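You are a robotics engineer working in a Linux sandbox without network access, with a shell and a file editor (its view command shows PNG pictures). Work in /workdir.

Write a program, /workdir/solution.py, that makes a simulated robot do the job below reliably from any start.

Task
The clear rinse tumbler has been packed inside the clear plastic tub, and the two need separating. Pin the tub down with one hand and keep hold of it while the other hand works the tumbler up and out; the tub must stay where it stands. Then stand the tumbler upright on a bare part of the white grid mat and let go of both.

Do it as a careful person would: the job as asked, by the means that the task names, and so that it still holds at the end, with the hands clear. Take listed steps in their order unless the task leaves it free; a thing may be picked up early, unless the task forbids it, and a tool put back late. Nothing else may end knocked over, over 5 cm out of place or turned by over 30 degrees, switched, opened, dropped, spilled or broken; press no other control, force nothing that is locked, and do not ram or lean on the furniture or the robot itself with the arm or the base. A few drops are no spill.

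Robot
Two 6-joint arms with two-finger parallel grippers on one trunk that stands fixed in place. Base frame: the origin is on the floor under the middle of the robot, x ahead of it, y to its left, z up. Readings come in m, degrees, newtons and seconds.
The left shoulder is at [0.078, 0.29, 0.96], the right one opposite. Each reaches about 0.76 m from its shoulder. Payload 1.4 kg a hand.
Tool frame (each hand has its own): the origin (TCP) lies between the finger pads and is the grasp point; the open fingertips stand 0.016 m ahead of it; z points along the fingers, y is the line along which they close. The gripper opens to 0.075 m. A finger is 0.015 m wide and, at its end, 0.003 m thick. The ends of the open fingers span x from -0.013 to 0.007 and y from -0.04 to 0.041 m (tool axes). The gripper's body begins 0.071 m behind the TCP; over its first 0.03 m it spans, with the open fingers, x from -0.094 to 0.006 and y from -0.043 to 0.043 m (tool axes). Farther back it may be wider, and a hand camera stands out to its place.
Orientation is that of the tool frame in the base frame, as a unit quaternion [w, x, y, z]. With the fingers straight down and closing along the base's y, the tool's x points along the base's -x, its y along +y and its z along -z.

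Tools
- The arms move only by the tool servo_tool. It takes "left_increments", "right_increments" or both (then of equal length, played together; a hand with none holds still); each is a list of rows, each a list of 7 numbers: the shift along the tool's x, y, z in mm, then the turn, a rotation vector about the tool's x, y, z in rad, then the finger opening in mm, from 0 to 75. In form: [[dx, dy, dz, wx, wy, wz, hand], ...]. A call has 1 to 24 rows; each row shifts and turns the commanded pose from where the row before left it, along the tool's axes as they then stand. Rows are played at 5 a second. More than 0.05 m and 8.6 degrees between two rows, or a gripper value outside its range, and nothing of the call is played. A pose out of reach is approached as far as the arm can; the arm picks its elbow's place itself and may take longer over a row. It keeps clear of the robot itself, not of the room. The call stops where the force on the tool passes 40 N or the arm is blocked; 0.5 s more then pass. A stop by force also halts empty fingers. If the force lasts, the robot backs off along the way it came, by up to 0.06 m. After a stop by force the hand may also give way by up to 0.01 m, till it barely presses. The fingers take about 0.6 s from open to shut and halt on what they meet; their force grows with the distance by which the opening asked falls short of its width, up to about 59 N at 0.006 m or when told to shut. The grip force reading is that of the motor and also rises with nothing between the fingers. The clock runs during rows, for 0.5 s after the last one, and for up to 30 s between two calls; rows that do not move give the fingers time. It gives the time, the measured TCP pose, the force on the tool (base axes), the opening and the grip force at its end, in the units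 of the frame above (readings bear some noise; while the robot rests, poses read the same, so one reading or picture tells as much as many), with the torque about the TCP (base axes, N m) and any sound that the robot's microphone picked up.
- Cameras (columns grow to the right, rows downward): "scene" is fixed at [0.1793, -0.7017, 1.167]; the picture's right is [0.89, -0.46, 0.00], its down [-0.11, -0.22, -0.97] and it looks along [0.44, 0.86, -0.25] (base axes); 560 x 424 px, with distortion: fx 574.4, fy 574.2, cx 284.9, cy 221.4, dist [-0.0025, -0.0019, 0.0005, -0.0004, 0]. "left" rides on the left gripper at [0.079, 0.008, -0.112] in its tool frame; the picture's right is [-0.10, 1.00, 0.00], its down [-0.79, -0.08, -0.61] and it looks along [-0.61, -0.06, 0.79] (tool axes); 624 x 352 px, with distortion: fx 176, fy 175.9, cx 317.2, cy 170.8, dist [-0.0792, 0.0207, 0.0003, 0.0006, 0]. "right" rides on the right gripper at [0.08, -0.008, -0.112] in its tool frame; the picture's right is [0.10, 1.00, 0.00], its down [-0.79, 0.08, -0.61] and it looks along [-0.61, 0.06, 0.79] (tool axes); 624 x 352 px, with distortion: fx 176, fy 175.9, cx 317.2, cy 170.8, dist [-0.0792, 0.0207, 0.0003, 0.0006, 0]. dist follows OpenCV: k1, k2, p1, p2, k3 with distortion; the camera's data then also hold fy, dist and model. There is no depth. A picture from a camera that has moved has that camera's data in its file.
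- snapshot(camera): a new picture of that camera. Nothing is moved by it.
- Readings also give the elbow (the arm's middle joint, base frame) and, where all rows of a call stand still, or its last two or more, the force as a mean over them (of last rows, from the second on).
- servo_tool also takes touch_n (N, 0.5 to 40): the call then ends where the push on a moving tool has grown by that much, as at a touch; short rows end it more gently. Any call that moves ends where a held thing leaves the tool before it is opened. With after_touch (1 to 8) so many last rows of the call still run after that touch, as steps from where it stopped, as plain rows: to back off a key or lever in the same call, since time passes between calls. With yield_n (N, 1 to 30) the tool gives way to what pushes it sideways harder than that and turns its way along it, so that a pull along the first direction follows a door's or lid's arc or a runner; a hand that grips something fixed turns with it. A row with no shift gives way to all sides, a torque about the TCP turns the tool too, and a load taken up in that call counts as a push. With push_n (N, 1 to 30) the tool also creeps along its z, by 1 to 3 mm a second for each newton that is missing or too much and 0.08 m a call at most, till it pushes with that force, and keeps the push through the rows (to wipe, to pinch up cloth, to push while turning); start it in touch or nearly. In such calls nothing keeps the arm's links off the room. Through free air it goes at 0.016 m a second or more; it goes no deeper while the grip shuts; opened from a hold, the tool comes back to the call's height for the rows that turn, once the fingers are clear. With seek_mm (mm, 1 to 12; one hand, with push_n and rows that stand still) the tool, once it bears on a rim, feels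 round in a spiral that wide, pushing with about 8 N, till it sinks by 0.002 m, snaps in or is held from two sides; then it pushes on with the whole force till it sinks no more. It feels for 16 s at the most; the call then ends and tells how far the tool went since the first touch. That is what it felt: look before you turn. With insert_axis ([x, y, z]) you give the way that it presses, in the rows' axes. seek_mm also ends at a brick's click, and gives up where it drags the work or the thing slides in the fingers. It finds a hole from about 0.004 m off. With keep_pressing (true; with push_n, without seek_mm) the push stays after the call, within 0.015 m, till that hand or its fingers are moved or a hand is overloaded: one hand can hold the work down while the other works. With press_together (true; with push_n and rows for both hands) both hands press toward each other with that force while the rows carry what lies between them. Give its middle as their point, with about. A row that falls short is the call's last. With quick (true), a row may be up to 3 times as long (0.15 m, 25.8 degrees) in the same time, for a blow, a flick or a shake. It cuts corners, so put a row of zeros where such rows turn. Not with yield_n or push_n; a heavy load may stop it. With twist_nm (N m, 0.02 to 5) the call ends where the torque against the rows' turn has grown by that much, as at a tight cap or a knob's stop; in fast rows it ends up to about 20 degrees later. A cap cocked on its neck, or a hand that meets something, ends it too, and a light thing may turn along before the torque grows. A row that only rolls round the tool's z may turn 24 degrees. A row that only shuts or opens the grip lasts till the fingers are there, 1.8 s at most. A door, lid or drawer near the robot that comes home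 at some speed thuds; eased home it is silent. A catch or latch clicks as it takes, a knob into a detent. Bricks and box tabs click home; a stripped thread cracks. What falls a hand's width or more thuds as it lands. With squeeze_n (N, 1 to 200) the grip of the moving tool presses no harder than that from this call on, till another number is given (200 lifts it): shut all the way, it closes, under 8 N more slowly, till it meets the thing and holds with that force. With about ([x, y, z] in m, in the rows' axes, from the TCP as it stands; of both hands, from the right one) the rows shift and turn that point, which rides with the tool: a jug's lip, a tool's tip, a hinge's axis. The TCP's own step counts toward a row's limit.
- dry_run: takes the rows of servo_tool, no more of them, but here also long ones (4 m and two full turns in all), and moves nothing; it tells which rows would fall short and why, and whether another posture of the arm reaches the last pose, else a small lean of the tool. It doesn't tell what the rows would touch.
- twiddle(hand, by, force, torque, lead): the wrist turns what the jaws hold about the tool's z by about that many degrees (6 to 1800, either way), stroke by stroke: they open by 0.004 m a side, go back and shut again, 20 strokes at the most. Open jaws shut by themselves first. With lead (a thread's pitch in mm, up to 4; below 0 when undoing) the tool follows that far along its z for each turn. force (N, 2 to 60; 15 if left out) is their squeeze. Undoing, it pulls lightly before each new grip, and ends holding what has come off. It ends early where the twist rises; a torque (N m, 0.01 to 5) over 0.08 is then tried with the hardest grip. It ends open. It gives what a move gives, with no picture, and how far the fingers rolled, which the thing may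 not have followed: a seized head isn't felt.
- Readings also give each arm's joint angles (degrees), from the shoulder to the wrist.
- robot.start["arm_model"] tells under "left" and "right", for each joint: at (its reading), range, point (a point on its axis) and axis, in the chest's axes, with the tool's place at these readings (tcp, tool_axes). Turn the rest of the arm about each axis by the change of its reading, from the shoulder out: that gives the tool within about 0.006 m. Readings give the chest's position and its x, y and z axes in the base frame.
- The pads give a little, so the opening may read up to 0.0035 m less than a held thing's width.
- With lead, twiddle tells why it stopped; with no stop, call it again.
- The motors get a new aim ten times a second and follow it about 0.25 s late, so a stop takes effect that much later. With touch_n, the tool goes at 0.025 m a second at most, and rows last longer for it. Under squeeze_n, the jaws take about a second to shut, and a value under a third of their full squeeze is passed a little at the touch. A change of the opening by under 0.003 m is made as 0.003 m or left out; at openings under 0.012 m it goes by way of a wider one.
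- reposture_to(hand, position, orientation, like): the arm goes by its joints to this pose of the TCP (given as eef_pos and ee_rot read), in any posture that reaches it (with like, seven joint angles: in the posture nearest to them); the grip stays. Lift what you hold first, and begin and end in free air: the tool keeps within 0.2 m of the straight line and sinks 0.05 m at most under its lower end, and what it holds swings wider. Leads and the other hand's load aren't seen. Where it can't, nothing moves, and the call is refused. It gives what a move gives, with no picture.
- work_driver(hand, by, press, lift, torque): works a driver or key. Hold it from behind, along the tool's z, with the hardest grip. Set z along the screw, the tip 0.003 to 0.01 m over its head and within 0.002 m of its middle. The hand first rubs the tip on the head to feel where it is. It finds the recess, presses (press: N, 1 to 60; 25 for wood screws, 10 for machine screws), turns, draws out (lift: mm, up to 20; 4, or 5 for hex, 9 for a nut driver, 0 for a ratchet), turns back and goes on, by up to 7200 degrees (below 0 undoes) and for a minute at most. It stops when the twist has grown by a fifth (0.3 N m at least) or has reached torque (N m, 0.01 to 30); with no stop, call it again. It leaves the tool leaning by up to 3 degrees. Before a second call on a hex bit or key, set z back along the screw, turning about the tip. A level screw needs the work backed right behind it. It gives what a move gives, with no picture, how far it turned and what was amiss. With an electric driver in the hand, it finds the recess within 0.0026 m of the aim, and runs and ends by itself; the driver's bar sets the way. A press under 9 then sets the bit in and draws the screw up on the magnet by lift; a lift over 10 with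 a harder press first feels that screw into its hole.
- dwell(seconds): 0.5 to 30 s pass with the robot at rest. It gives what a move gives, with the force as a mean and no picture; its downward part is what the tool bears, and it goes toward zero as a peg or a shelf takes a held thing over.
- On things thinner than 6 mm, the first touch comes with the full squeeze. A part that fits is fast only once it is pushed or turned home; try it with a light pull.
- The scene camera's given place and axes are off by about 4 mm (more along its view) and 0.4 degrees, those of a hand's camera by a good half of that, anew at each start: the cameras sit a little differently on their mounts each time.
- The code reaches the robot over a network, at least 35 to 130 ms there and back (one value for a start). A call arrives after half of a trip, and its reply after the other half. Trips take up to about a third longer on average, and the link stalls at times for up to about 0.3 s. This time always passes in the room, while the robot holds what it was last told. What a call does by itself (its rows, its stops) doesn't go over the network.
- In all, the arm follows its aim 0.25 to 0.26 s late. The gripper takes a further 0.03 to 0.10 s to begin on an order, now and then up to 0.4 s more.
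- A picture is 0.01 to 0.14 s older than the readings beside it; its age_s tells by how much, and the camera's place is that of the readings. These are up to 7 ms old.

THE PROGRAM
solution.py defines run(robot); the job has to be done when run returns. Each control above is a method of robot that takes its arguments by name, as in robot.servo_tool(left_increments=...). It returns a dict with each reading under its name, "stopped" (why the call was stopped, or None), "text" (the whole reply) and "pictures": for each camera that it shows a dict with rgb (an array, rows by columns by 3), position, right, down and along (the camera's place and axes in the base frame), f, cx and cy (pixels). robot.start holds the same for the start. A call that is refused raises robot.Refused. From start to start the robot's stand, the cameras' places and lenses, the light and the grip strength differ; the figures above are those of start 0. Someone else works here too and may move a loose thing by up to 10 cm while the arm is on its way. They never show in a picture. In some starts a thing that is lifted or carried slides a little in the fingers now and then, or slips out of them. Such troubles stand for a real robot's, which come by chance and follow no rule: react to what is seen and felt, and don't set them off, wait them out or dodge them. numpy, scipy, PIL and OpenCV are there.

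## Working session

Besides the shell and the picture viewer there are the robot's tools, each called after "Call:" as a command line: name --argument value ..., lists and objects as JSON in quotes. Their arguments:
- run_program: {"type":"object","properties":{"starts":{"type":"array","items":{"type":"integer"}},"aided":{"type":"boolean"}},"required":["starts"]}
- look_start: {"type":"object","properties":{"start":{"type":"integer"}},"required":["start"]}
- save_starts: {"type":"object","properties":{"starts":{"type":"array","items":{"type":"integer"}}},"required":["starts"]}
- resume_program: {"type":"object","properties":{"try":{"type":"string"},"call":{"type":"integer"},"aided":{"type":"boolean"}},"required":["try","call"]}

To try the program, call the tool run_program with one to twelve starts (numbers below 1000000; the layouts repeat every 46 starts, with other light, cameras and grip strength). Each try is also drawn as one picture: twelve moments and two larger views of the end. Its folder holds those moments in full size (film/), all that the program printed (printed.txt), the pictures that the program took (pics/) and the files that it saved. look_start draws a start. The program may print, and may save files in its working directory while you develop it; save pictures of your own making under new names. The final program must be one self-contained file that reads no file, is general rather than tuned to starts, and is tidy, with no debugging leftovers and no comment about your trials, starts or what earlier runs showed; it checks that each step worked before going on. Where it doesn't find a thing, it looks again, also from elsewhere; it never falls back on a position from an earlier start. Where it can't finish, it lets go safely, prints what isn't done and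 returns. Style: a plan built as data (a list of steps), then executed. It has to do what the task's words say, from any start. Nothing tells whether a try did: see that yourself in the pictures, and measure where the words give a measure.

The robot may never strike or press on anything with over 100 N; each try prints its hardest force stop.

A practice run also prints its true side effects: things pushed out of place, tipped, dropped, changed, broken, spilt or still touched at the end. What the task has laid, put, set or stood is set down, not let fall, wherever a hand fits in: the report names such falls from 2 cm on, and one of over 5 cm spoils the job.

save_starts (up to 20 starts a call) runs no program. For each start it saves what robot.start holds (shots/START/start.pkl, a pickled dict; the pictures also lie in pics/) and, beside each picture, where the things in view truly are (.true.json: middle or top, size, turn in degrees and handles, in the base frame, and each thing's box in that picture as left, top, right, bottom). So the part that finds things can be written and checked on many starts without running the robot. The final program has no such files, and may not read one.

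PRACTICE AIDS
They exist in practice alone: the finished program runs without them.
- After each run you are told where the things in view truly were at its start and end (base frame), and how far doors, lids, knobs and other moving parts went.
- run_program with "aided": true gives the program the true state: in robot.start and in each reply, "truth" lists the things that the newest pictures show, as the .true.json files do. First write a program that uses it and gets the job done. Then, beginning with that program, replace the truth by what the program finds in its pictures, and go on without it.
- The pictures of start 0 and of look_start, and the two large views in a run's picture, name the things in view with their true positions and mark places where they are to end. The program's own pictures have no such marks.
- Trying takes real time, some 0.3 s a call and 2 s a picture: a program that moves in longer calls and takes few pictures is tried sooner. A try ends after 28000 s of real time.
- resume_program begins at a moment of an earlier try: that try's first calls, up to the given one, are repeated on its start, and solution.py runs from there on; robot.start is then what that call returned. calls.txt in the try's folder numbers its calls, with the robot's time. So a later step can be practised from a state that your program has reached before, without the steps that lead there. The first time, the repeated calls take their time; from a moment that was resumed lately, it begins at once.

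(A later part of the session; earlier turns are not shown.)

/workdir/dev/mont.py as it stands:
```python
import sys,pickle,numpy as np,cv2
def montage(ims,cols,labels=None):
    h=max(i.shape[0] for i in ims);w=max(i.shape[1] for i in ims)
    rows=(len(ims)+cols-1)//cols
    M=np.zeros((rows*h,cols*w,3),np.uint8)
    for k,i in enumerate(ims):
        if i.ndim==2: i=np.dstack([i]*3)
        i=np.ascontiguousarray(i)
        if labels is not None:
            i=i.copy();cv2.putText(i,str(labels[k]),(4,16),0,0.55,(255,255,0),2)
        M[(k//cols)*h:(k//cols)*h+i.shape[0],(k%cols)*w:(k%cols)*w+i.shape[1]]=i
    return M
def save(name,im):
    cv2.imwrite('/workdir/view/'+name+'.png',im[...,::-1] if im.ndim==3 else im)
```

View /workdir/view/m.png

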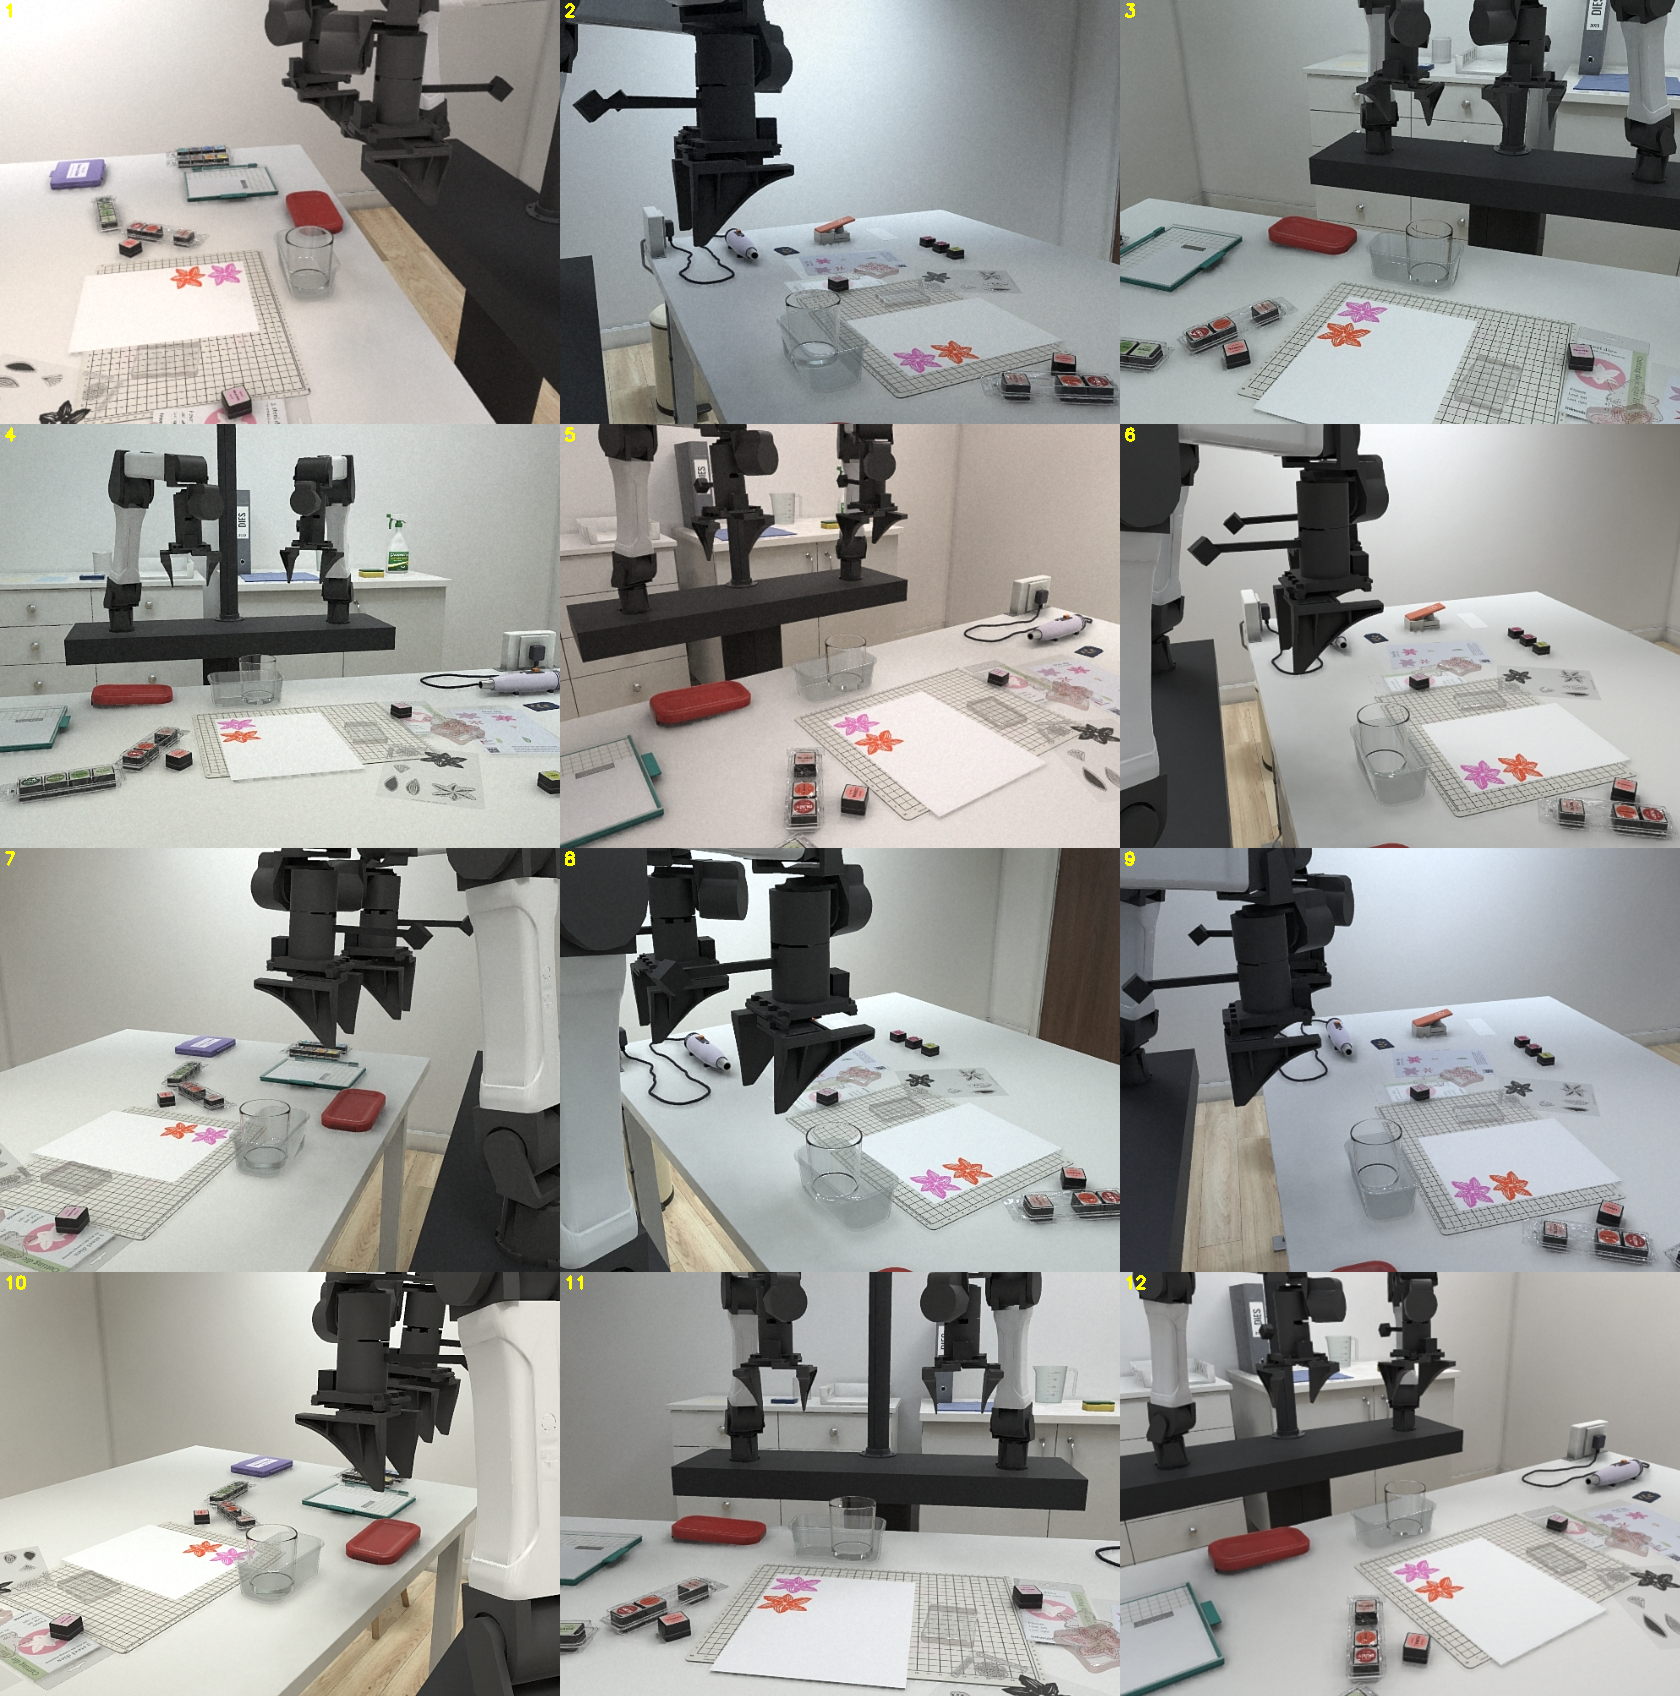

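```bash
cd /workdir; cat > dev/geo.py <<'E'
import numpy as np,cv2,pickle,json
def proj(p,P):
    P=np.asarray(P,float)-np.asarray(p['position'])
    z=P@np.asarray(p['along']);x=P@np.asarray(p['right'])/z;y=P@np.asarray(p['down'])/z
    k1,k2,p1,p2,k3=p['dist'];r2=x*x+y*y;k=1+r2*(k1+r2*(k2+r2*k3))
    u=p['f']*(x*k+2*p1*x*y+p2*(r2+2*x*x))+p['cx'];v=p['fy']*(y*k+p1*(r2+2*y*y)+2*p2*x*y)+p['cy']
    bad=(z<=0.01)|(r2>6)
    return np.stack([np.where(bad,-1e4,u),np.where(bad,-1e4,v)],-1)
def topdown(p,z,x0,x1,y0,y1,res=0.001):
    X,Y=np.meshgrid(np.arange(x1,x0,-res),np.arange(y1,y0,-res),indexing='ij')
    uv=proj(p,np.stack([X,Y,0*X+z],-1)).astype(np.float32)
    return cv2.remap(p['rgb'],uv[...,0],uv[...,1],cv2.INTER_CUBIC)
def start(s): return pickle.load(open(f'/workdir/shots/{s}/start.pkl','rb'))
def truth(s):
    t={}
    for c in ['scene','left','right']:
        for x in json.load(open(f'/workdir/shots/{s}/pics/000_{c}.true.json'))['things']: t[x['name']]=x
    return t
E
python3 -c "
import sys;sys.path.insert(0,'dev')
from mont import *
from geo import *
for n,x in truth(25).items(): print(x)
S=[25,21,19,13,3,29]
ims=[]
for s in S:
    c=truth(s)['box for scraps']['centre']
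    ims.append(topdown(start(s)['pictures']['scene'],0.761,c[0]-0.12,c[0]+0.45,c[1]-0.22,c[1]+0.38))
save('m',montage(ims,3,S))
"
```

```text
{'name': 'box for scraps', 'centre': [0.395, -0.03, 0.79], 'size': [0.162, 0.09, 0.061], 'yaw': 90.0, 'tilt': 0, 'foot_top_z': [0.76, 0.821], 'box': [329, 123, 413, 171]}
{'name': 'brush glass', 'centre': [0.395, -0.005, 0.811], 'size': [0.08, 0.078, 0.092], 'yaw': 90.0, 'tilt': 0, 'foot_top_z': [0.765, 0.857], 'box': [360, 133, 411, 179]}
{'name': 'grid mat', 'centre': [0.604, 0.05, 0.761], 'size': [0.402, 0.303, 0.002], 'yaw': 90.0, 'tilt': 0, 'foot_top_z': [0.76, 0.762], 'box': [307, 159, 464, 235]}
{'name': 'lid', 'centre': [0.32, -0.27, 0.773], 'size': [0.17, 0.098, 0.017], 'yaw': 90.0, 'tilt': 3, 'foot_top_z': [0.76, 0.787], 'box': [202, 72, 296, 128]}
{'name': 'lid of the pale pink ink cube', 'centre': [0.553, 0.26, 0.778], 'size': [0.032, 0.032, 0.012], 'yaw': 102.0, 'tilt': 1, 'foot_top_z': [0.772, 0.785], 'box': [445, 193, 462, 205]}
{'name': 'pale pink ink cube', 'centre': [0.553, 0.26, 0.772], 'size': [0.032, 0.032, 0.017], 'yaw': 102.0, 'tilt': 1, 'foot_top_z': [0.763, 0.781], 'box': [443, 191, 459, 201]}
{'name': 'lid of the blush ink cube', 'centre': [0.596, -0.206, 0.776], 'size': [0.032, 0.032, 0.012], 'yaw': 60.0, 'tilt': 0, 'foot_top_z': [0.77, 0.782], 'box': [282, 198, 297, 211]}
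{'name': 'blush ink cube', 'centre': [0.596, -0.206, 0.77], 'size': [0.032, 0.032, 0.017], 'yaw': 60.0, 'tilt': 0, 'foot_top_z': [0.761, 0.778]}
{'name': 'sealed pack of lily dies', 'centre': [0.563, 0.297, 0.762], 'size': [0.098, 0.196, 0.002], 'yaw': 86.0, 'tilt': 1, 'foot_top_z': [0.76, 0.764], 'box': [431, 170, 495, 220]}
{'name': 'lid of the clear case of red inks', 'centre': [0.639, -0.231, 0.781], 'handles': [[0.578, -0.196, 0.779]], 'moves': 'turns', 'axis': [0.49, 0.87, 0.0], 'pivot': [0.707, -0.27, 0.772], 'now': -0.0, 'shut_open': [0.0, 150.0], 'box': [265, 195, 300, 231]}
{'name': 'clear case of red inks', 'centre': [0.631, -0.226, 0.766], 'size': [0.052, 0.167, 0.012], 'yaw': 60.0, 'tilt': 0, 'foot_top_z': [0.76, 0.771], 'box': [266, 190, 303, 230]}
{'name': 'bar magnet', 'centre': [0.442, -0.461, 0.769], 'size': [0.05, 0.012, 0.002], 'yaw': 90.0, 'tilt': 0, 'foot_top_z': [0.768, 0.77], 'box': [171, 150, 193, 155]}
{'name': 'oblong acrylic block', 'centre': [0.638, 0.152, 0.767], 'size': [0.062, 0.089, 0.011], 'yaw': 83.0, 'tilt': 0, 'foot_top_z': [0.762, 0.773]}
{'name': 'solid lily stamp', 'centre': [0.604, 0.328, 0.763], 'size': [0.076, 0.066, 0.003], 'yaw': 22.0, 'tilt': 1, 'foot_top_z': [0.761, 0.766], 'box': [451, 197, 473, 216]}
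{'name': 'lid of the vermilion ink cube', 'centre': [0.656, -0.241, 0.776], 'size': [0.032, 0.032, 0.012], 'yaw': 150.0, 'tilt': 0, 'foot_top_z': [0.77, 0.782], 'box': [271, 212, 286, 224]}
{'name': 'sheet of card with two stamped lilies', 'centre': [0.636, -0.004, 0.762], 'corners': [[0.498, 0.106, 0.762], [0.494, -0.11, 0.762], [0.774, -0.114, 0.762], [0.777, 0.101, 0.762]], 'top_z': 0.762, 'own_corners': [[0.774, -0.114, 0.762], [0.777, 0.101, 0.762], [0.498, 0.106, 0.762], [0.494, -0.11, 0.762]], 'lies_open': 1.0, 'box': [318, 174, 406, 240]}
```

View /workdir/view/m.png

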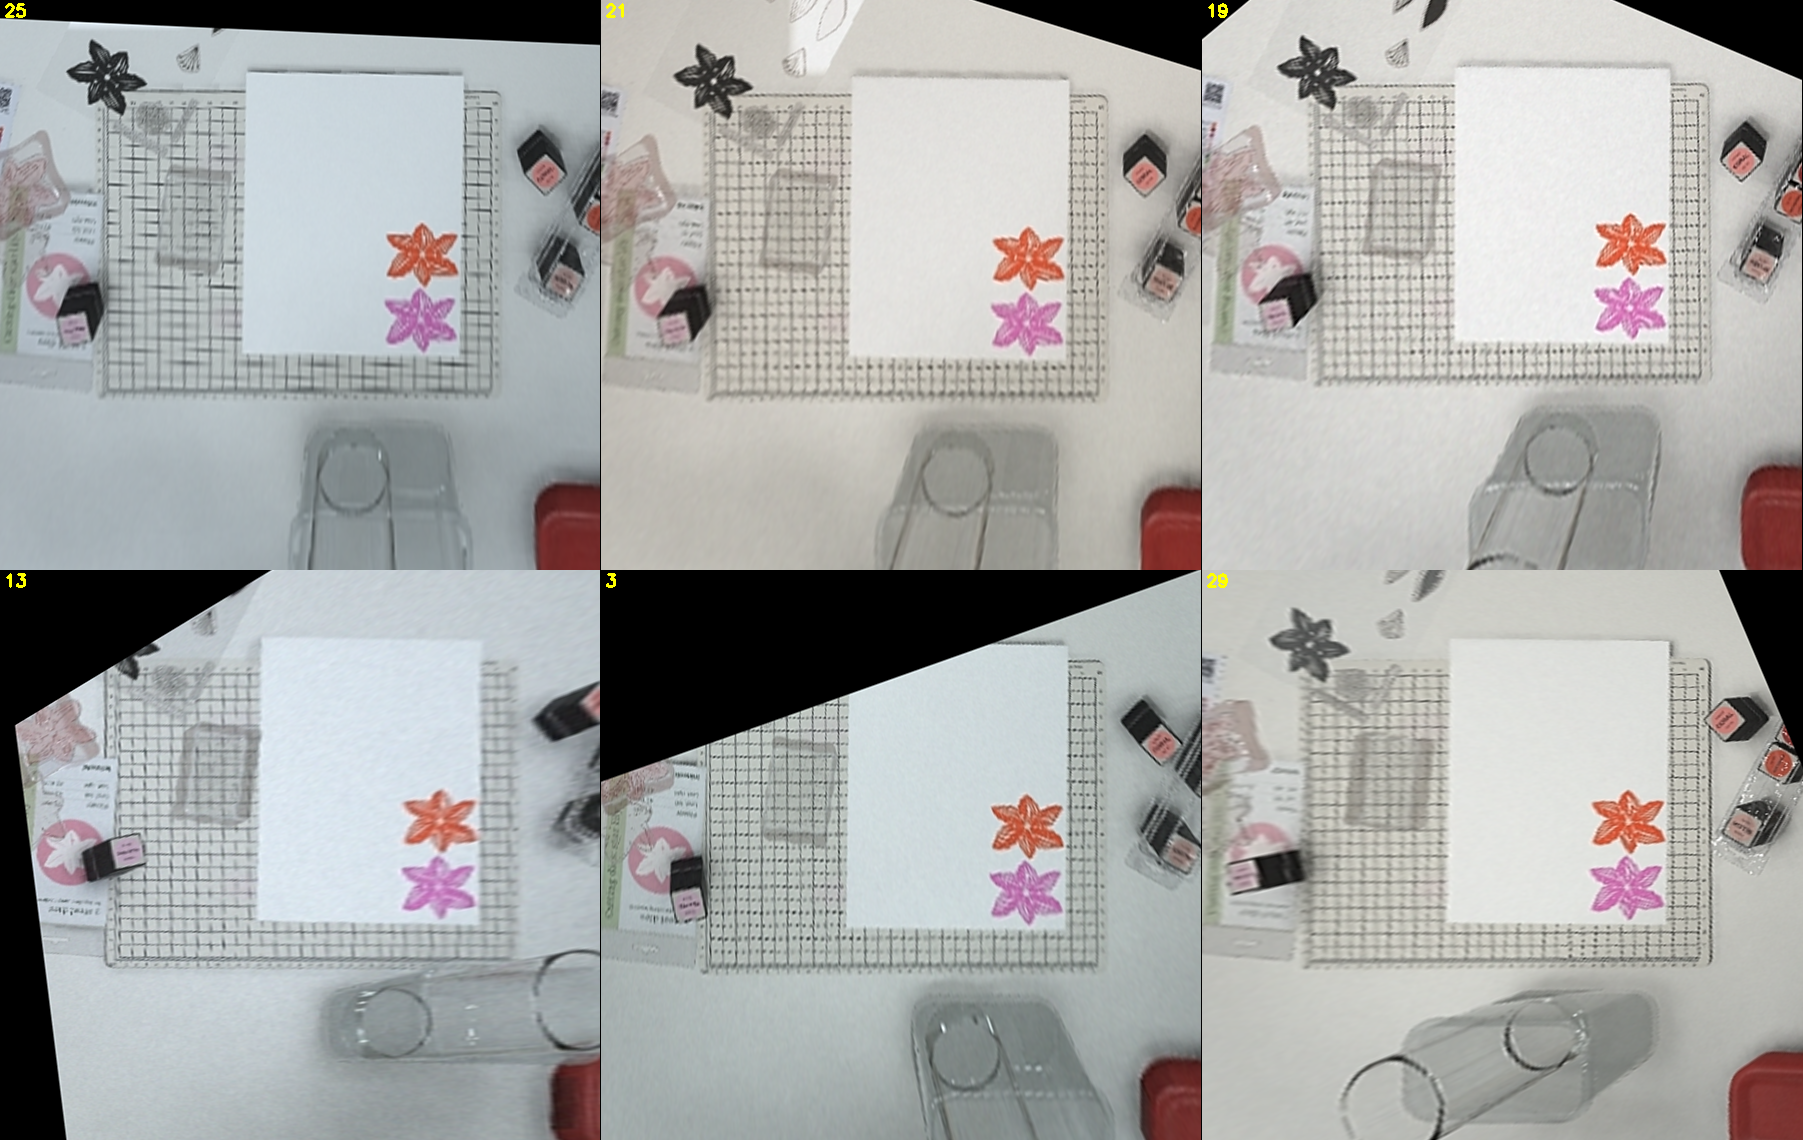

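```bash
cd /workdir; cat > dev/lib0.py <<'E'
import numpy as np, pickle, time
from scipy.spatial.transform import Rotation as Rot
np.set_printoptions(precision=4,suppress=True,linewidth=160)
DOWN=np.array([[-1.,0,0],[0,1,0],[0,0,-1]])
def q2R(q): return Rot.from_quat([q[1],q[2],q[3],q[0]]).as_matrix()
def rv(v): return Rot.from_rotvec(v).as_matrix()
def lg(R): return Rot.from_matrix(R).as_rotvec()
LOG=[]
class Bot:
    def __init__(s,robot):
        s.r=robot;s.last=robot.start
        s.cmd={h:s.pose(h) for h in('left','right')}
        s.open={h:75. for h in('left','right')}
    def pose(s,h): return np.array(s.last[h+'_eef_pos']),q2R(s.last[h+'_ee_rot'])
    def rows(s,h,p,R,n,op=None):
        p0,R0=s.cmd[h]; w=lg(R0.T@R)/n; out=[];Rc=R0
        if op is not None: s.open[h]=op
        for i in range(n):
            out.append([*(Rc.T@(p-p0)/n*1000),*w,s.open[h]]);Rc=Rc@rv(w)
        s.cmd[h]=(np.array(p,float),R)
        return [[float(x) for x in r] for r in out]
    def go(s,tag='',step=0.03,hold=1,**kw):
        T={h:kw.pop(h) for h in('left','right') if h in kw}
        n=1
        for h,t in T.items():
            p0,R0=s.cmd[h]
            n=max(n,int(np.ceil(np.linalg.norm(t[0]-p0)/step)),int(np.ceil(np.linalg.norm(lg(R0.T@t[1]))/0.12)))
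        a={h+'_increments':s.rows(h,np.array(t[0],float),t[1],n,t[2] if len(t)>2 else None)+[[0,0,0,0,0,0,s.open[h]]]*hold for h,t in T.items()}
        s.last=s.r.servo_tool(**a,**kw); s.show(tag); return s.last
    def show(s,tag):
        l=s.last
        print(f"[{tag}] t={l['time']} stopped={l['stopped']} pics={list(l.get('pictures',{}))}")
        for h in('left','right'):
            p,R=s.pose(h)
            print('   ',h,p,'err mm',np.round((p-s.cmd[h][0])*1000,1),'deg',np.round(np.degrees(lg(R@s.cmd[h][1].T)),1),'F',l[h+'_force'],'w',l[h+'_grip_width'],'g',l[h+'_grasp_force'])
        LOG.append((tag,l))
    def snap(s,c,tag=''):
        r=s.r.snapshot(camera=c);LOG.append((tag+':'+c,r));return r
def dump(): pickle.dump(LOG,open('log.pkl','wb'))
def thing(r,n): return [t for t in (r['truth']['things'] if isinstance(r['truth'],dict) else r['truth']) if t['name']==n][0]
E
cat > dev/e1.py <<'E'
def run(robot):
    b=Bot(robot)
    print(robot.start['truth'])
    g=np.array(thing(robot.start,'brush glass')['centre']);t=np.array(thing(robot.start,'box for scraps')['centre'])
    try:
        r=b.go('a',left=([g[0],g[1]+0.1,1.0],DOWN),right=([t[0],t[1]-0.14,1.0],DOWN))
        print(r['text']);print(r.keys())
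        r=b.snap('left');print(r['text']);print(r.keys())
        b.snap('right');b.snap('scene')
        b.go('still',left=b.cmd['left'])
        b.go('still',left=b.cmd['left'])
        b.go('b',left=([g[0]+0.03,g[1]+0.04,0.93],DOWN),right=([t[0]+0.03,t[1]-0.10,0.92],DOWN))
        b.snap('left');b.snap('right');b.snap('scene')
        b.go('c',left=([g[0],g[1]+0.039,0.89],DOWN),right=([t[0],t[1]-0.081,0.86],DOWN))
        b.snap('left');b.snap('right');b.snap('scene')
        b.go('d',left=([g[0],g[1]+0.039,0.89],DOWN,30),right=([t[0],t[1]-0.081,0.86],DOWN,30),hold=3)
        b.snap('left');b.snap('right');b.snap('scene')
    finally: dump()
E
cat dev/lib0.py dev/e1.py > solution.py
```

```text
(no output)
```

Call:
run_program --starts '[4]' --aided true

```text
start 4: the program ran to its end; ended at 10 s after 18 calls; force stops 0; side effects: none; picture: runs/004_start4/film.png
truly, at the start (base frame, m): box for scraps middle [0.445, -0.03, 0.79], turned 90.0 degrees; brush glass middle [0.445, -0.005, 0.811], turned 90.0 degrees; grid mat middle [0.654, 0.05, 0.761], turned 90.0 degrees; lid middle [0.37, -0.27, 0.773], turned 90.0 degrees; lid of the pale pink ink cube middle [0.603, 0.26, 0.778], turned 102.0 degrees; pale pink ink cube middle [0.603, 0.26, 0.772], turned 102.0 degrees; lid of the blush ink cube middle [0.646, -0.206, 0.776], turned 60.0 degrees; blush ink cube middle [0.646, -0.206, 0.77], turned 60.0 degrees; sealed pack of lily dies middle [0.613, 0.297, 0.762], turned 86.0 degrees; bar magnet middle [0.492, -0.461, 0.769], turned 90.0 degrees
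truly, at the end (base frame, m): box for scraps middle [0.445, -0.03, 0.79], turned 90.0 degrees; brush glass middle [0.445, -0.005, 0.811], turned 90.0 degrees; grid mat middle [0.654, 0.05, 0.761], turned 90.0 degrees; lid middle [0.37, -0.27, 0.773], turned 90.0 degrees; lid of the blush ink cube middle [0.646, -0.206, 0.776], turned 60.0 degrees; blush ink cube middle [0.646, -0.206, 0.77], turned 60.0 degrees; lid of the pale pink ink cube middle [0.603, 0.26, 0.778], turned 102.0 degrees; sheet of card with two stamped lilies middle [0.686, -0.004, 0.762], its own corners [[0.824, -0.114, 0.762], [0.827, 0.101, 0.762], [0.548, 0.106, 0.762], [0.544, -0.11, 0.762]], 100% lying open; pale pink ink cube middle [0.603, 0.26, 0.772], turned 102.0 degrees; clear case of red inks middle [0.681, -0.226, 0.766], turned 60.0 degrees; lid of the clear case of red inks middle [0.689, -0.231, 0.781], turned to -0.0 degrees (shut 0.0, open 150.0); oblong acrylic block middle [0.688, 0.152, 0.767], turned 83.0 degrees; lid of the vermilion ink cube middle [0.706, -0.241, 0.776], turned 150.0 degrees; vermilion ink cube middle [0.706, -0.241, 0.77], turned 150.0 degrees; sealed pack of lily dies middle [0.613, 0.297, 0.762], turned 86.0 degrees; lid of the coral ink cube middle [0.747, -0.189, 0.775], turned -46.0 degrees
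truly, parts that move: lid of the clear case of red inks turns from 0 (shut) to 150 (open) degrees: -0 at the start, -0 to -0 on the way, -0 at the end
t the shoulder); short by 0.01 m and 0.0 degrees)
right_eef_pos: [0.3739, -0.1496, 1.0072]
right_ee_rot: [0.003, -0.001, 1.0, 0.005]
right_force: [-8.9, -2.7, -4.3]
right_wrist_torque: [-0.03, -0.01, -0.04]
right_grip_width: 0.075
right_grasp_force: 0.0
right_joint angles: [22.6, 26.7, 0.0, 65.1, 87.5, 89.6, 22.5]
right_elbow: [0.188, -0.2472, 1.1961]
left joints allow a turn about the tool's z of: [150.0, -90.0]
right joints allow a turn about the tool's z of: [90.0, 0.0]
chest position: [0.0001, 0.0, 0.96]
chest axes: [[1.0, 0.0, 0.0], [0.0, 1.0, 0.0], [0.0, 0.0, 1.0]]
dict_keys(['stopped', 'text', 'time', 'left_eef_pos', 'left_ee_rot', 'left_force', 'left_wrist_torque', 'left_grip_width', 'left_grasp_force', 'left_joint angles', 'left_elbow', 'left hand out of reach, approached as far as the arm can', 'right_eef_pos', 'right_ee_rot', 'right_force', 'right_wrist_torque', 'right_grip_width', 'right_grasp_force', 'right_joint angles', 'right_elbow', "left joints allow a turn about the tool's z of", "right joints allow a turn about the tool's z of", 'chest position', 'chest axes', 'truth', 'pictures'])
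taken
dict_keys(['stopped', 'text', 'taken', 'truth', 'pictures'])
[still] t=2.6 stopped=None pics=[]
    left [0.36   0.1221 1.0073] err mm [-85.   27.1   7.3] deg [-0.5 -0.2  0. ] F [-4.9, 0.6, -3.0] w 0.075 g 0.0
    right [ 0.374  -0.1495  1.0072] err mm [-71.   20.5   7.2] deg [ 0.6 -0.5  0.1] F [-5.1, -2.5, -3.6] w 0.075 g 0.1
[still] t=3.6 stopped=None pics=[]
    left [0.36   0.1221 1.0073] err mm [-85.   27.1   7.3] deg [-0.5 -0.3  0. ] F [-4.7, 1.6, -2.1] w 0.075 g 0.0
    right [ 0.3741 -0.1496  1.0072] err mm [-70.9  20.4   7.2] deg [ 0.6 -0.5  0.1] F [-5.7, -2.0, -3.7] w 0.075 g 0.2
[b] t=5.2 stopped=None pics=[]
    left [0.3898 0.0658 0.9387] err mm [-85.2  30.8   8.7] deg [-0.5  0.2 -0.3] F [-4.7, 3.3, -1.6] w 0.075 g 0.0
    right [ 0.4043 -0.112   0.9298] err mm [-70.7  18.    9.8] deg [0.5 0.1 0.2] F [-2.3, -1.6, -0.7] w 0.075 g 0.1
[c] t=7.1 stopped=None pics=[]
    left [0.363  0.0618 0.8923] err mm [-82.   27.8   2.3] deg [-0.2  0.5 -0.3] F [5.2, -3.3, -0.2] w 0.075 g 0.2
    right [ 0.3757 -0.0929  0.862 ] err mm [-69.3  18.1   2. ] deg [0.  1.  0.1] F [5.8, 3.0, -0.6] w 0.075 g 0.0
[d] t=9.2 stopped=None pics=[]
    left [0.3629 0.0614 0.8923] err mm [-82.1  27.4   2.3] deg [-0.2  0.5 -0.1] F [1.7, -1.1, 0.7] w 0.03 g 0.1
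    right [ 0.3751 -0.0931  0.8631] err mm [-69.9  17.9   3.1] deg [0.1 0.8 0.1] F [1.6, 1.3, -1.7] w 0.0297 g 0.0
```

```bash
cd /workdir; ls -R runs/004_start4 | head -50; head -c 5000 runs/004_start4/printed.txt; cat runs/004_start4/calls.txt
```

```text
runs/004_start4:
calls.txt
film
film.png
log.pkl
pics
printed.txt
solution.py

runs/004_start4/film:
00_0s.png
01_0s.png
02_2s.png
03_2s.png
04_6s.png
05_6s.png
06_7s.png
07_7s.png
08_10s.png
09_10s.png
10_10s.png
11_10s.png

runs/004_start4/pics:
000_left.json
000_left.png
000_right.json
000_right.png
000_scene.json
000_scene.png
002_left.json
002_left.png
003_right.json
003_right.png
004_scene.json
004_scene.png
008_left.json
008_left.png
009_right.json
009_right.png
010_scene.json
010_scene.png
012_left.json
012_left.png
013_right.json
013_right.png
014_scene.json
014_scene.png
016_left.json
016_left.png
[{'name': 'box for scraps', 'centre': [0.445, -0.03, 0.79], 'size': [0.162, 0.09, 0.061], 'yaw': 90.0, 'tilt': 0, 'foot_top_z': [0.76, 0.821]}, {'name': 'brush glass', 'centre': [0.445, -0.005, 0.811], 'size': [0.08, 0.078, 0.092], 'yaw': 90.0, 'tilt': 0, 'foot_top_z': [0.765, 0.857]}, {'name': 'grid mat', 'centre': [0.654, 0.05, 0.761], 'size': [0.402, 0.303, 0.002], 'yaw': 90.0, 'tilt': 0, 'foot_top_z': [0.76, 0.762]}, {'name': 'lid', 'centre': [0.37, -0.27, 0.773], 'size': [0.17, 0.098, 0.017], 'yaw': 90.0, 'tilt': 3, 'foot_top_z': [0.76, 0.787]}, {'name': 'lid of the pale pink ink cube', 'centre': [0.603, 0.26, 0.778], 'size': [0.032, 0.032, 0.012], 'yaw': 102.0, 'tilt': 1, 'foot_top_z': [0.772, 0.785]}, {'name': 'pale pink ink cube', 'centre': [0.603, 0.26, 0.772], 'size': [0.032, 0.032, 0.017], 'yaw': 102.0, 'tilt': 1, 'foot_top_z': [0.763, 0.781]}, {'name': 'lid of the blush ink cube', 'centre': [0.646, -0.206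, 0.776], 'size': [0.032, 0.032, 0.012], 'yaw': 60.0, 'tilt': 0, 'foot_top_z': [0.77, 0.782]}, {'name': 'blush ink cube', 'centre': [0.646, -0.206, 0.77], 'size': [0.032, 0.032, 0.017], 'yaw': 60.0, 'tilt': 0, 'foot_top_z': [0.761, 0.778]}, {'name': 'sealed pack of lily dies', 'centre': [0.613, 0.297, 0.762], 'size': [0.098, 0.196, 0.002], 'yaw': 86.0, 'tilt': 1, 'foot_top_z': [0.76, 0.764]}, {'name': 'bar magnet', 'centre': [0.492, -0.461, 0.769], 'size': [0.05, 0.012, 0.002], 'yaw': 90.0, 'tilt': 0, 'foot_top_z': [0.768, 0.77]}]
[a] t=1.2 stopped=None pics=[]
    left [0.3599 0.1221 1.0072] err mm [-85.1  27.1   7.2] deg [-0.5 -0.2  0. ] F [-5.7, 2.4, -2.9] w 0.075 g 0.1
    right [ 0.3739 -0.1496  1.0072] err mm [-71.1  20.4   7.2] deg [ 0.6 -0.3  0.1] F [-8.9, -2.7, -4.3] w 0.075 g 0.0
time: 1.2
left_eef_pos: [0.3599, 0.1221, 1.0072]
left_ee_rot: [0.002, 0.0, 1.0, -0.004]
left_force: [-5.7, 2.4, -2.9]
left_wrist_torque: [0.01, -0.02, 0.02]
left_grip_width: 0.075
left_grasp_force: 0.1
left_joint angles: [27.2, 26.6, 0.0, 65.3, 87.7, 89.6, 27.2]
left_elbow: [0.1832, 0.2371, 1.1959]
left hand out of reach, approached as far as the arm can: row 3 (row 3: joint 4 at its end (1 is at the shoulder); short by 0.01 m and 0.0 degrees)
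right_eef_pos: [0.3739, -0.1496, 1.0072]
right_ee_rot: [0.003, -0.001, 1.0, 0.005]
right_force: [-8.9, -2.7, -4.3]
right_wrist_torque: [-0.03, -0.01, -0.04]
right_grip_width: 0.075
right_grasp_force: 0.0
right_joint angles: [22.6, 26.7, 0.0, 65.1, 87.5, 89.6, 22.5]
right_elbow: [0.188, -0.2472, 1.1961]
left joints allow a turn about the tool's z of: [150.0, -90.0]
right joints allow a turn about the tool's z of: [90.0, 0.0]
chest position: [0.0001, 0.0, 0.96]
chest axes: [[1.0, 0.0, 0.0], [0.0, 1.0, 0.0], [0.0, 0.0, 1.0]]
dict_keys(['stopped', 'text', 'time', 'left_eef_pos', 'left_ee_rot', 'left_force', 'left_wrist_torque', 'left_grip_width', 'left_grasp_force', 'left_joint angles', 'left_elbow', 'left hand out of reach, approached as far as the arm can', 'right_eef_pos', 'right_ee_rot', 'right_force', 'right_wrist_torque', 'right_grip_width', 'right_grasp_force', 'right_joint angles', 'right_elbow', "left joints allow a turn about the tool's z of", "right joints allow a turn about the tool's z of", 'chest position', 'chest axes', 'truth', 'pictures'])
taken
dict_keys(['stopped', 'text', 'taken', 'truth', 'pictures'])
[still] t=2.6 stopped=None pics=[]
    left [0.36   0.1221 1.0073] err mm [-85.   27.1   7.3] deg [-0.5 -0.2  0. ] F [-4.9, 0.6, -3.0] w 0.075 g 0.0
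    right [ 0.374  -0.1495  1.0072] err mm [-71.   20.5   7.2] deg [ 0.6 -0.5  0.1] F [-5.1, -2.5, -3.6] w 0.075 g 0.1
[still] t=3.6 stopped=None pics=[]
    left [0.36   0.1221 1.0073] err mm [-85.   27.1   7.3] deg [-0.5 -0.3  0. ] F [-4.7, 1.6, -2.1] w 0.075 g 0.0
    right [ 0.3741 -0.1496  1.0072] err mm [-70.9  20.4   7.2] deg [ 0.6 -0.5  0.1] F [-5.7, -2.0, -3.7] w 0.075 g 0.2
[b] t=5.2 stopped=None pics=[]
    left [0.3898 0.0658 0.9387] err mm [-85.2  30.8   8.7] deg [-0.5  0.2 -0.3] F [-4.7, 3.3, -1.6] w 0.075 g 0.0
    right [ 0.4043 -0.112   0.9298] err mm [-70.7  18.    9.8] deg [0.5 0.1 0.2] F [-2.3, -1.6, -0.7] w 0.075 g 0.1
[c] t=7.1 stopped=None pics=[]
    left [0.363  0.0618 0.8923] err mm [-82.   27.8   2.3] deg [-0.2  0.5 -0.3] F [5.2, -3.3, -0.2] w 0.075 g 0.2
    right [ 0.3757 -0.0929  0.862 ] err mm [-69.3  18.1   2. ] deg [0.  1.  0.1] F [5.8, 3.0, -0.6] w 0.075 g 0.0
[d] t=9.2 stopped=None pics=[]
    left [0.3629 0.0614 0.8923] err mm [-82.1  27.4   2.3] deg [-0.2  0.5 -0.1] F [1.7, -1.1, 0.7] w 0.03 g 0.1
    right [ 0.3751 -0.0931  0.8631] err mm [-69.9  17.9   3.1] deg [0.1 0.8 0.1] F [1.6, 1.3, -1.7] w 0.0297 g 0.0
1 1.2 s servo_tool
2 1.3 s snapshot
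3 1.5 s snapshot
4 1.6 s snapshot
5 2.6 s servo_tool
6 3.6 s servo_tool
7 5.2 s servo_tool
8 5.3 s snapshot
9 5.5 s snapshot
10 5.6 s snapshot
11 7.1 s servo_tool
12 7.2 s snapshot
13 7.3 s snapshot
14 7.4 s snapshot
15 9.2 s servo_tool
16 9.3 s snapshot
17 9.5 s snapshot
18 9.6 s snapshot
```

View /workdir/runs/004_start4/film.png

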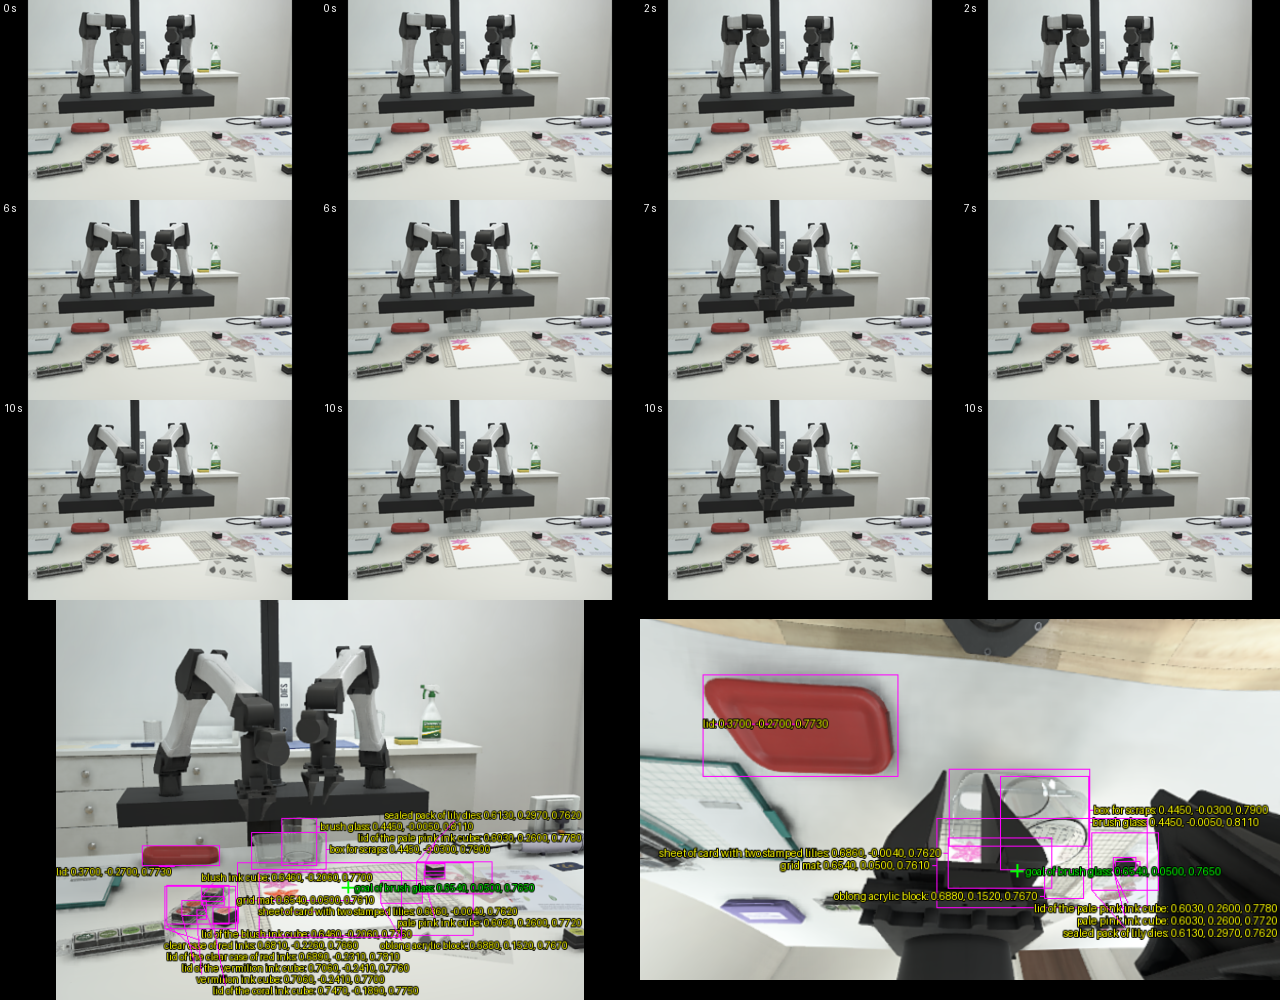

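```bash
cd /workdir; cat > dev/kin.py <<'E'
import numpy as np
from scipy.spatial.transform import Rotation as Rot
def rv(v): return Rot.from_rotvec(v).as_matrix()
def lg(R): return Rot.from_matrix(R).as_rotvec()
DOWN=np.array([[-1.,0,0],[0,1,0],[0,0,-1]])
class Kin:
    def __init__(s,st,h):
        m=st['arm_model'][h];s.j=[i for i in range(7) if np.linalg.norm(m['axis'][i])>0]
        C=np.array(st['chest axes']).T;c=np.array(st['chest position'])
        s.at=np.radians(m['at'])[s.j];s.lim=np.radians(m['range'])[s.j]
        s.pt=np.array(m['point'])[s.j]@C.T+c;s.ax=np.array(m['axis'])[s.j]@C.T
        s.ax/=np.linalg.norm(s.ax,axis=1)[:,None]
        s.tcp=C@np.array(m['tcp'])+c;s.R=Rot.from_matrix(C@np.array(m['tool_axes']).T).as_matrix()
    def fk(s,q):
        R=np.eye(3);t=np.zeros(3);A=[];P=[]
        for i in range(6):
            A.append(R@s.ax[i]);P.append(R@s.pt[i]+t)
            Ri=rv(s.ax[i]*(q[i]-s.at[i]));t=t+R@(s.pt[i]-Ri@s.pt[i]);R=R@Ri
        p=R@s.tcp+t;A=np.array(A);P=np.array(P)
        return p,R@s.R,np.vstack([np.cross(A,p-P).T,A.T]),P
    def ik(s,p,R,q=None):
        q=(s.at if q is None else q).copy()
        for i in range(60):
            p0,R0,J,_=s.fk(q);e=np.r_[p-p0,lg(R@R0.T)]
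            if np.linalg.norm(e)<1e-5:break
            d=np.linalg.solve(J.T@J+1e-4*np.eye(6),J.T@e);q+=d*min(1,0.3/np.abs(d).max())
        return q,np.linalg.norm(e)<1e-3,np.degrees(np.minimum(q-s.lim[:,0],s.lim[:,1]-q).min())
E
python3 -c "
import sys;sys.path.insert(0,'dev')
from kin import *;from geo import *
np.set_printoptions(precision=3,suppress=True,linewidth=160)
K=Kin(start(4),'left')
print(K.pt,K.tcp)
for tilt in (0,15,30,45):
  R=rv([0,-np.radians(tilt),0])@DOWN
  print('tilt',tilt,R[:,2])
  for z in (0.83,0.87,0.92,0.97,1.02):
    o=[]
    for x,y in [(.35,.034),(0.395,0.034),(0.445,0.034),(0.495,0.034),(0.445,-0.016),(0.55,0),(.6,0),(0.52,0.21),(0.57,0.21),(0.62,0.21),(0.68,0.21)]:
        q,ok,m=K.ik(np.array([x,y,z]),R);o.append('%4.0f'%m if ok else '  --')
    print(z,' '.join(o))
"
```

```text
[[0.06  0.3   0.919]
 [0.077 0.29  0.96 ]
 [0.126 0.264 1.218]
 [0.345 0.144 1.254]
 [0.379 0.125 1.179]
 [0.344 0.144 1.144]] [0.299 0.144 1.014]
tilt 0 [ 0.  0. -1.]
0.83   33   26   15   --   --   --   --   12   --   --   --
0.87   25   19    5   --   --   --   --   -0   --   --   --
0.92   15    8   --   --   --   --   --   --   --   --   --
0.97    3   -8   --   --   --   --   --   --   --   --   --
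1.02  -13   --   --   --   --   --   --   --   --   --   --
tilt 15 [ 0.259  0.    -0.966]
0.83   50   46   40   31   33   --   --   43   31   --   --
0.87   42   38   33   22   25   --   --   35   22   --   --
0.92   31   28   22    5   11   --   --   25   --   --   --
0.97   20   16    8   --   --   --   --   11   --   --   --
1.02    7    2   --   --   --   --   --   --   --   --   --
tilt 30 [ 0.5    0.    -0.866]
0.83   61   65   62   57   55   42   --   69   62   52   --
0.87   58   57   55   50   48   33   --   62   55   44   --
0.92   47   47   44   40   38   --   --   51   45   32   --
0.97   36   36   33   28   26   --   --   40   33   --   --
1.02   24   24   20   10    9   --   --   28   17   --   --
tilt 45 [ 0.707  0.    -0.707]
0.83   49   56   60   63   57   63   53   58   72   73   58
0.87   53   57   60   63   57   63   48   61   75   77   54
0.92   54   57   60   63   57   55   36   67   73   67   44
0.97   52   55   56   54   50   44   --   66   63   56   21
1.02   41   44   44   43   38   27   --   55   51   44   --
```

```bash
cd /workdir; python3 -c "
import sys;sys.path.insert(0,'dev')
from mont import *
P=['012_left','013_right','016_left','017_right']
ims=[cv2.resize(cv2.imread(f'runs/004_start4/pics/{p}.png')[...,::-1],None,fx=1.5,fy=1.5,interpolation=cv2.INTER_CUBIC) for p in P]
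save('m',montage(ims,2,P))
"
```

```text
(no output)
```

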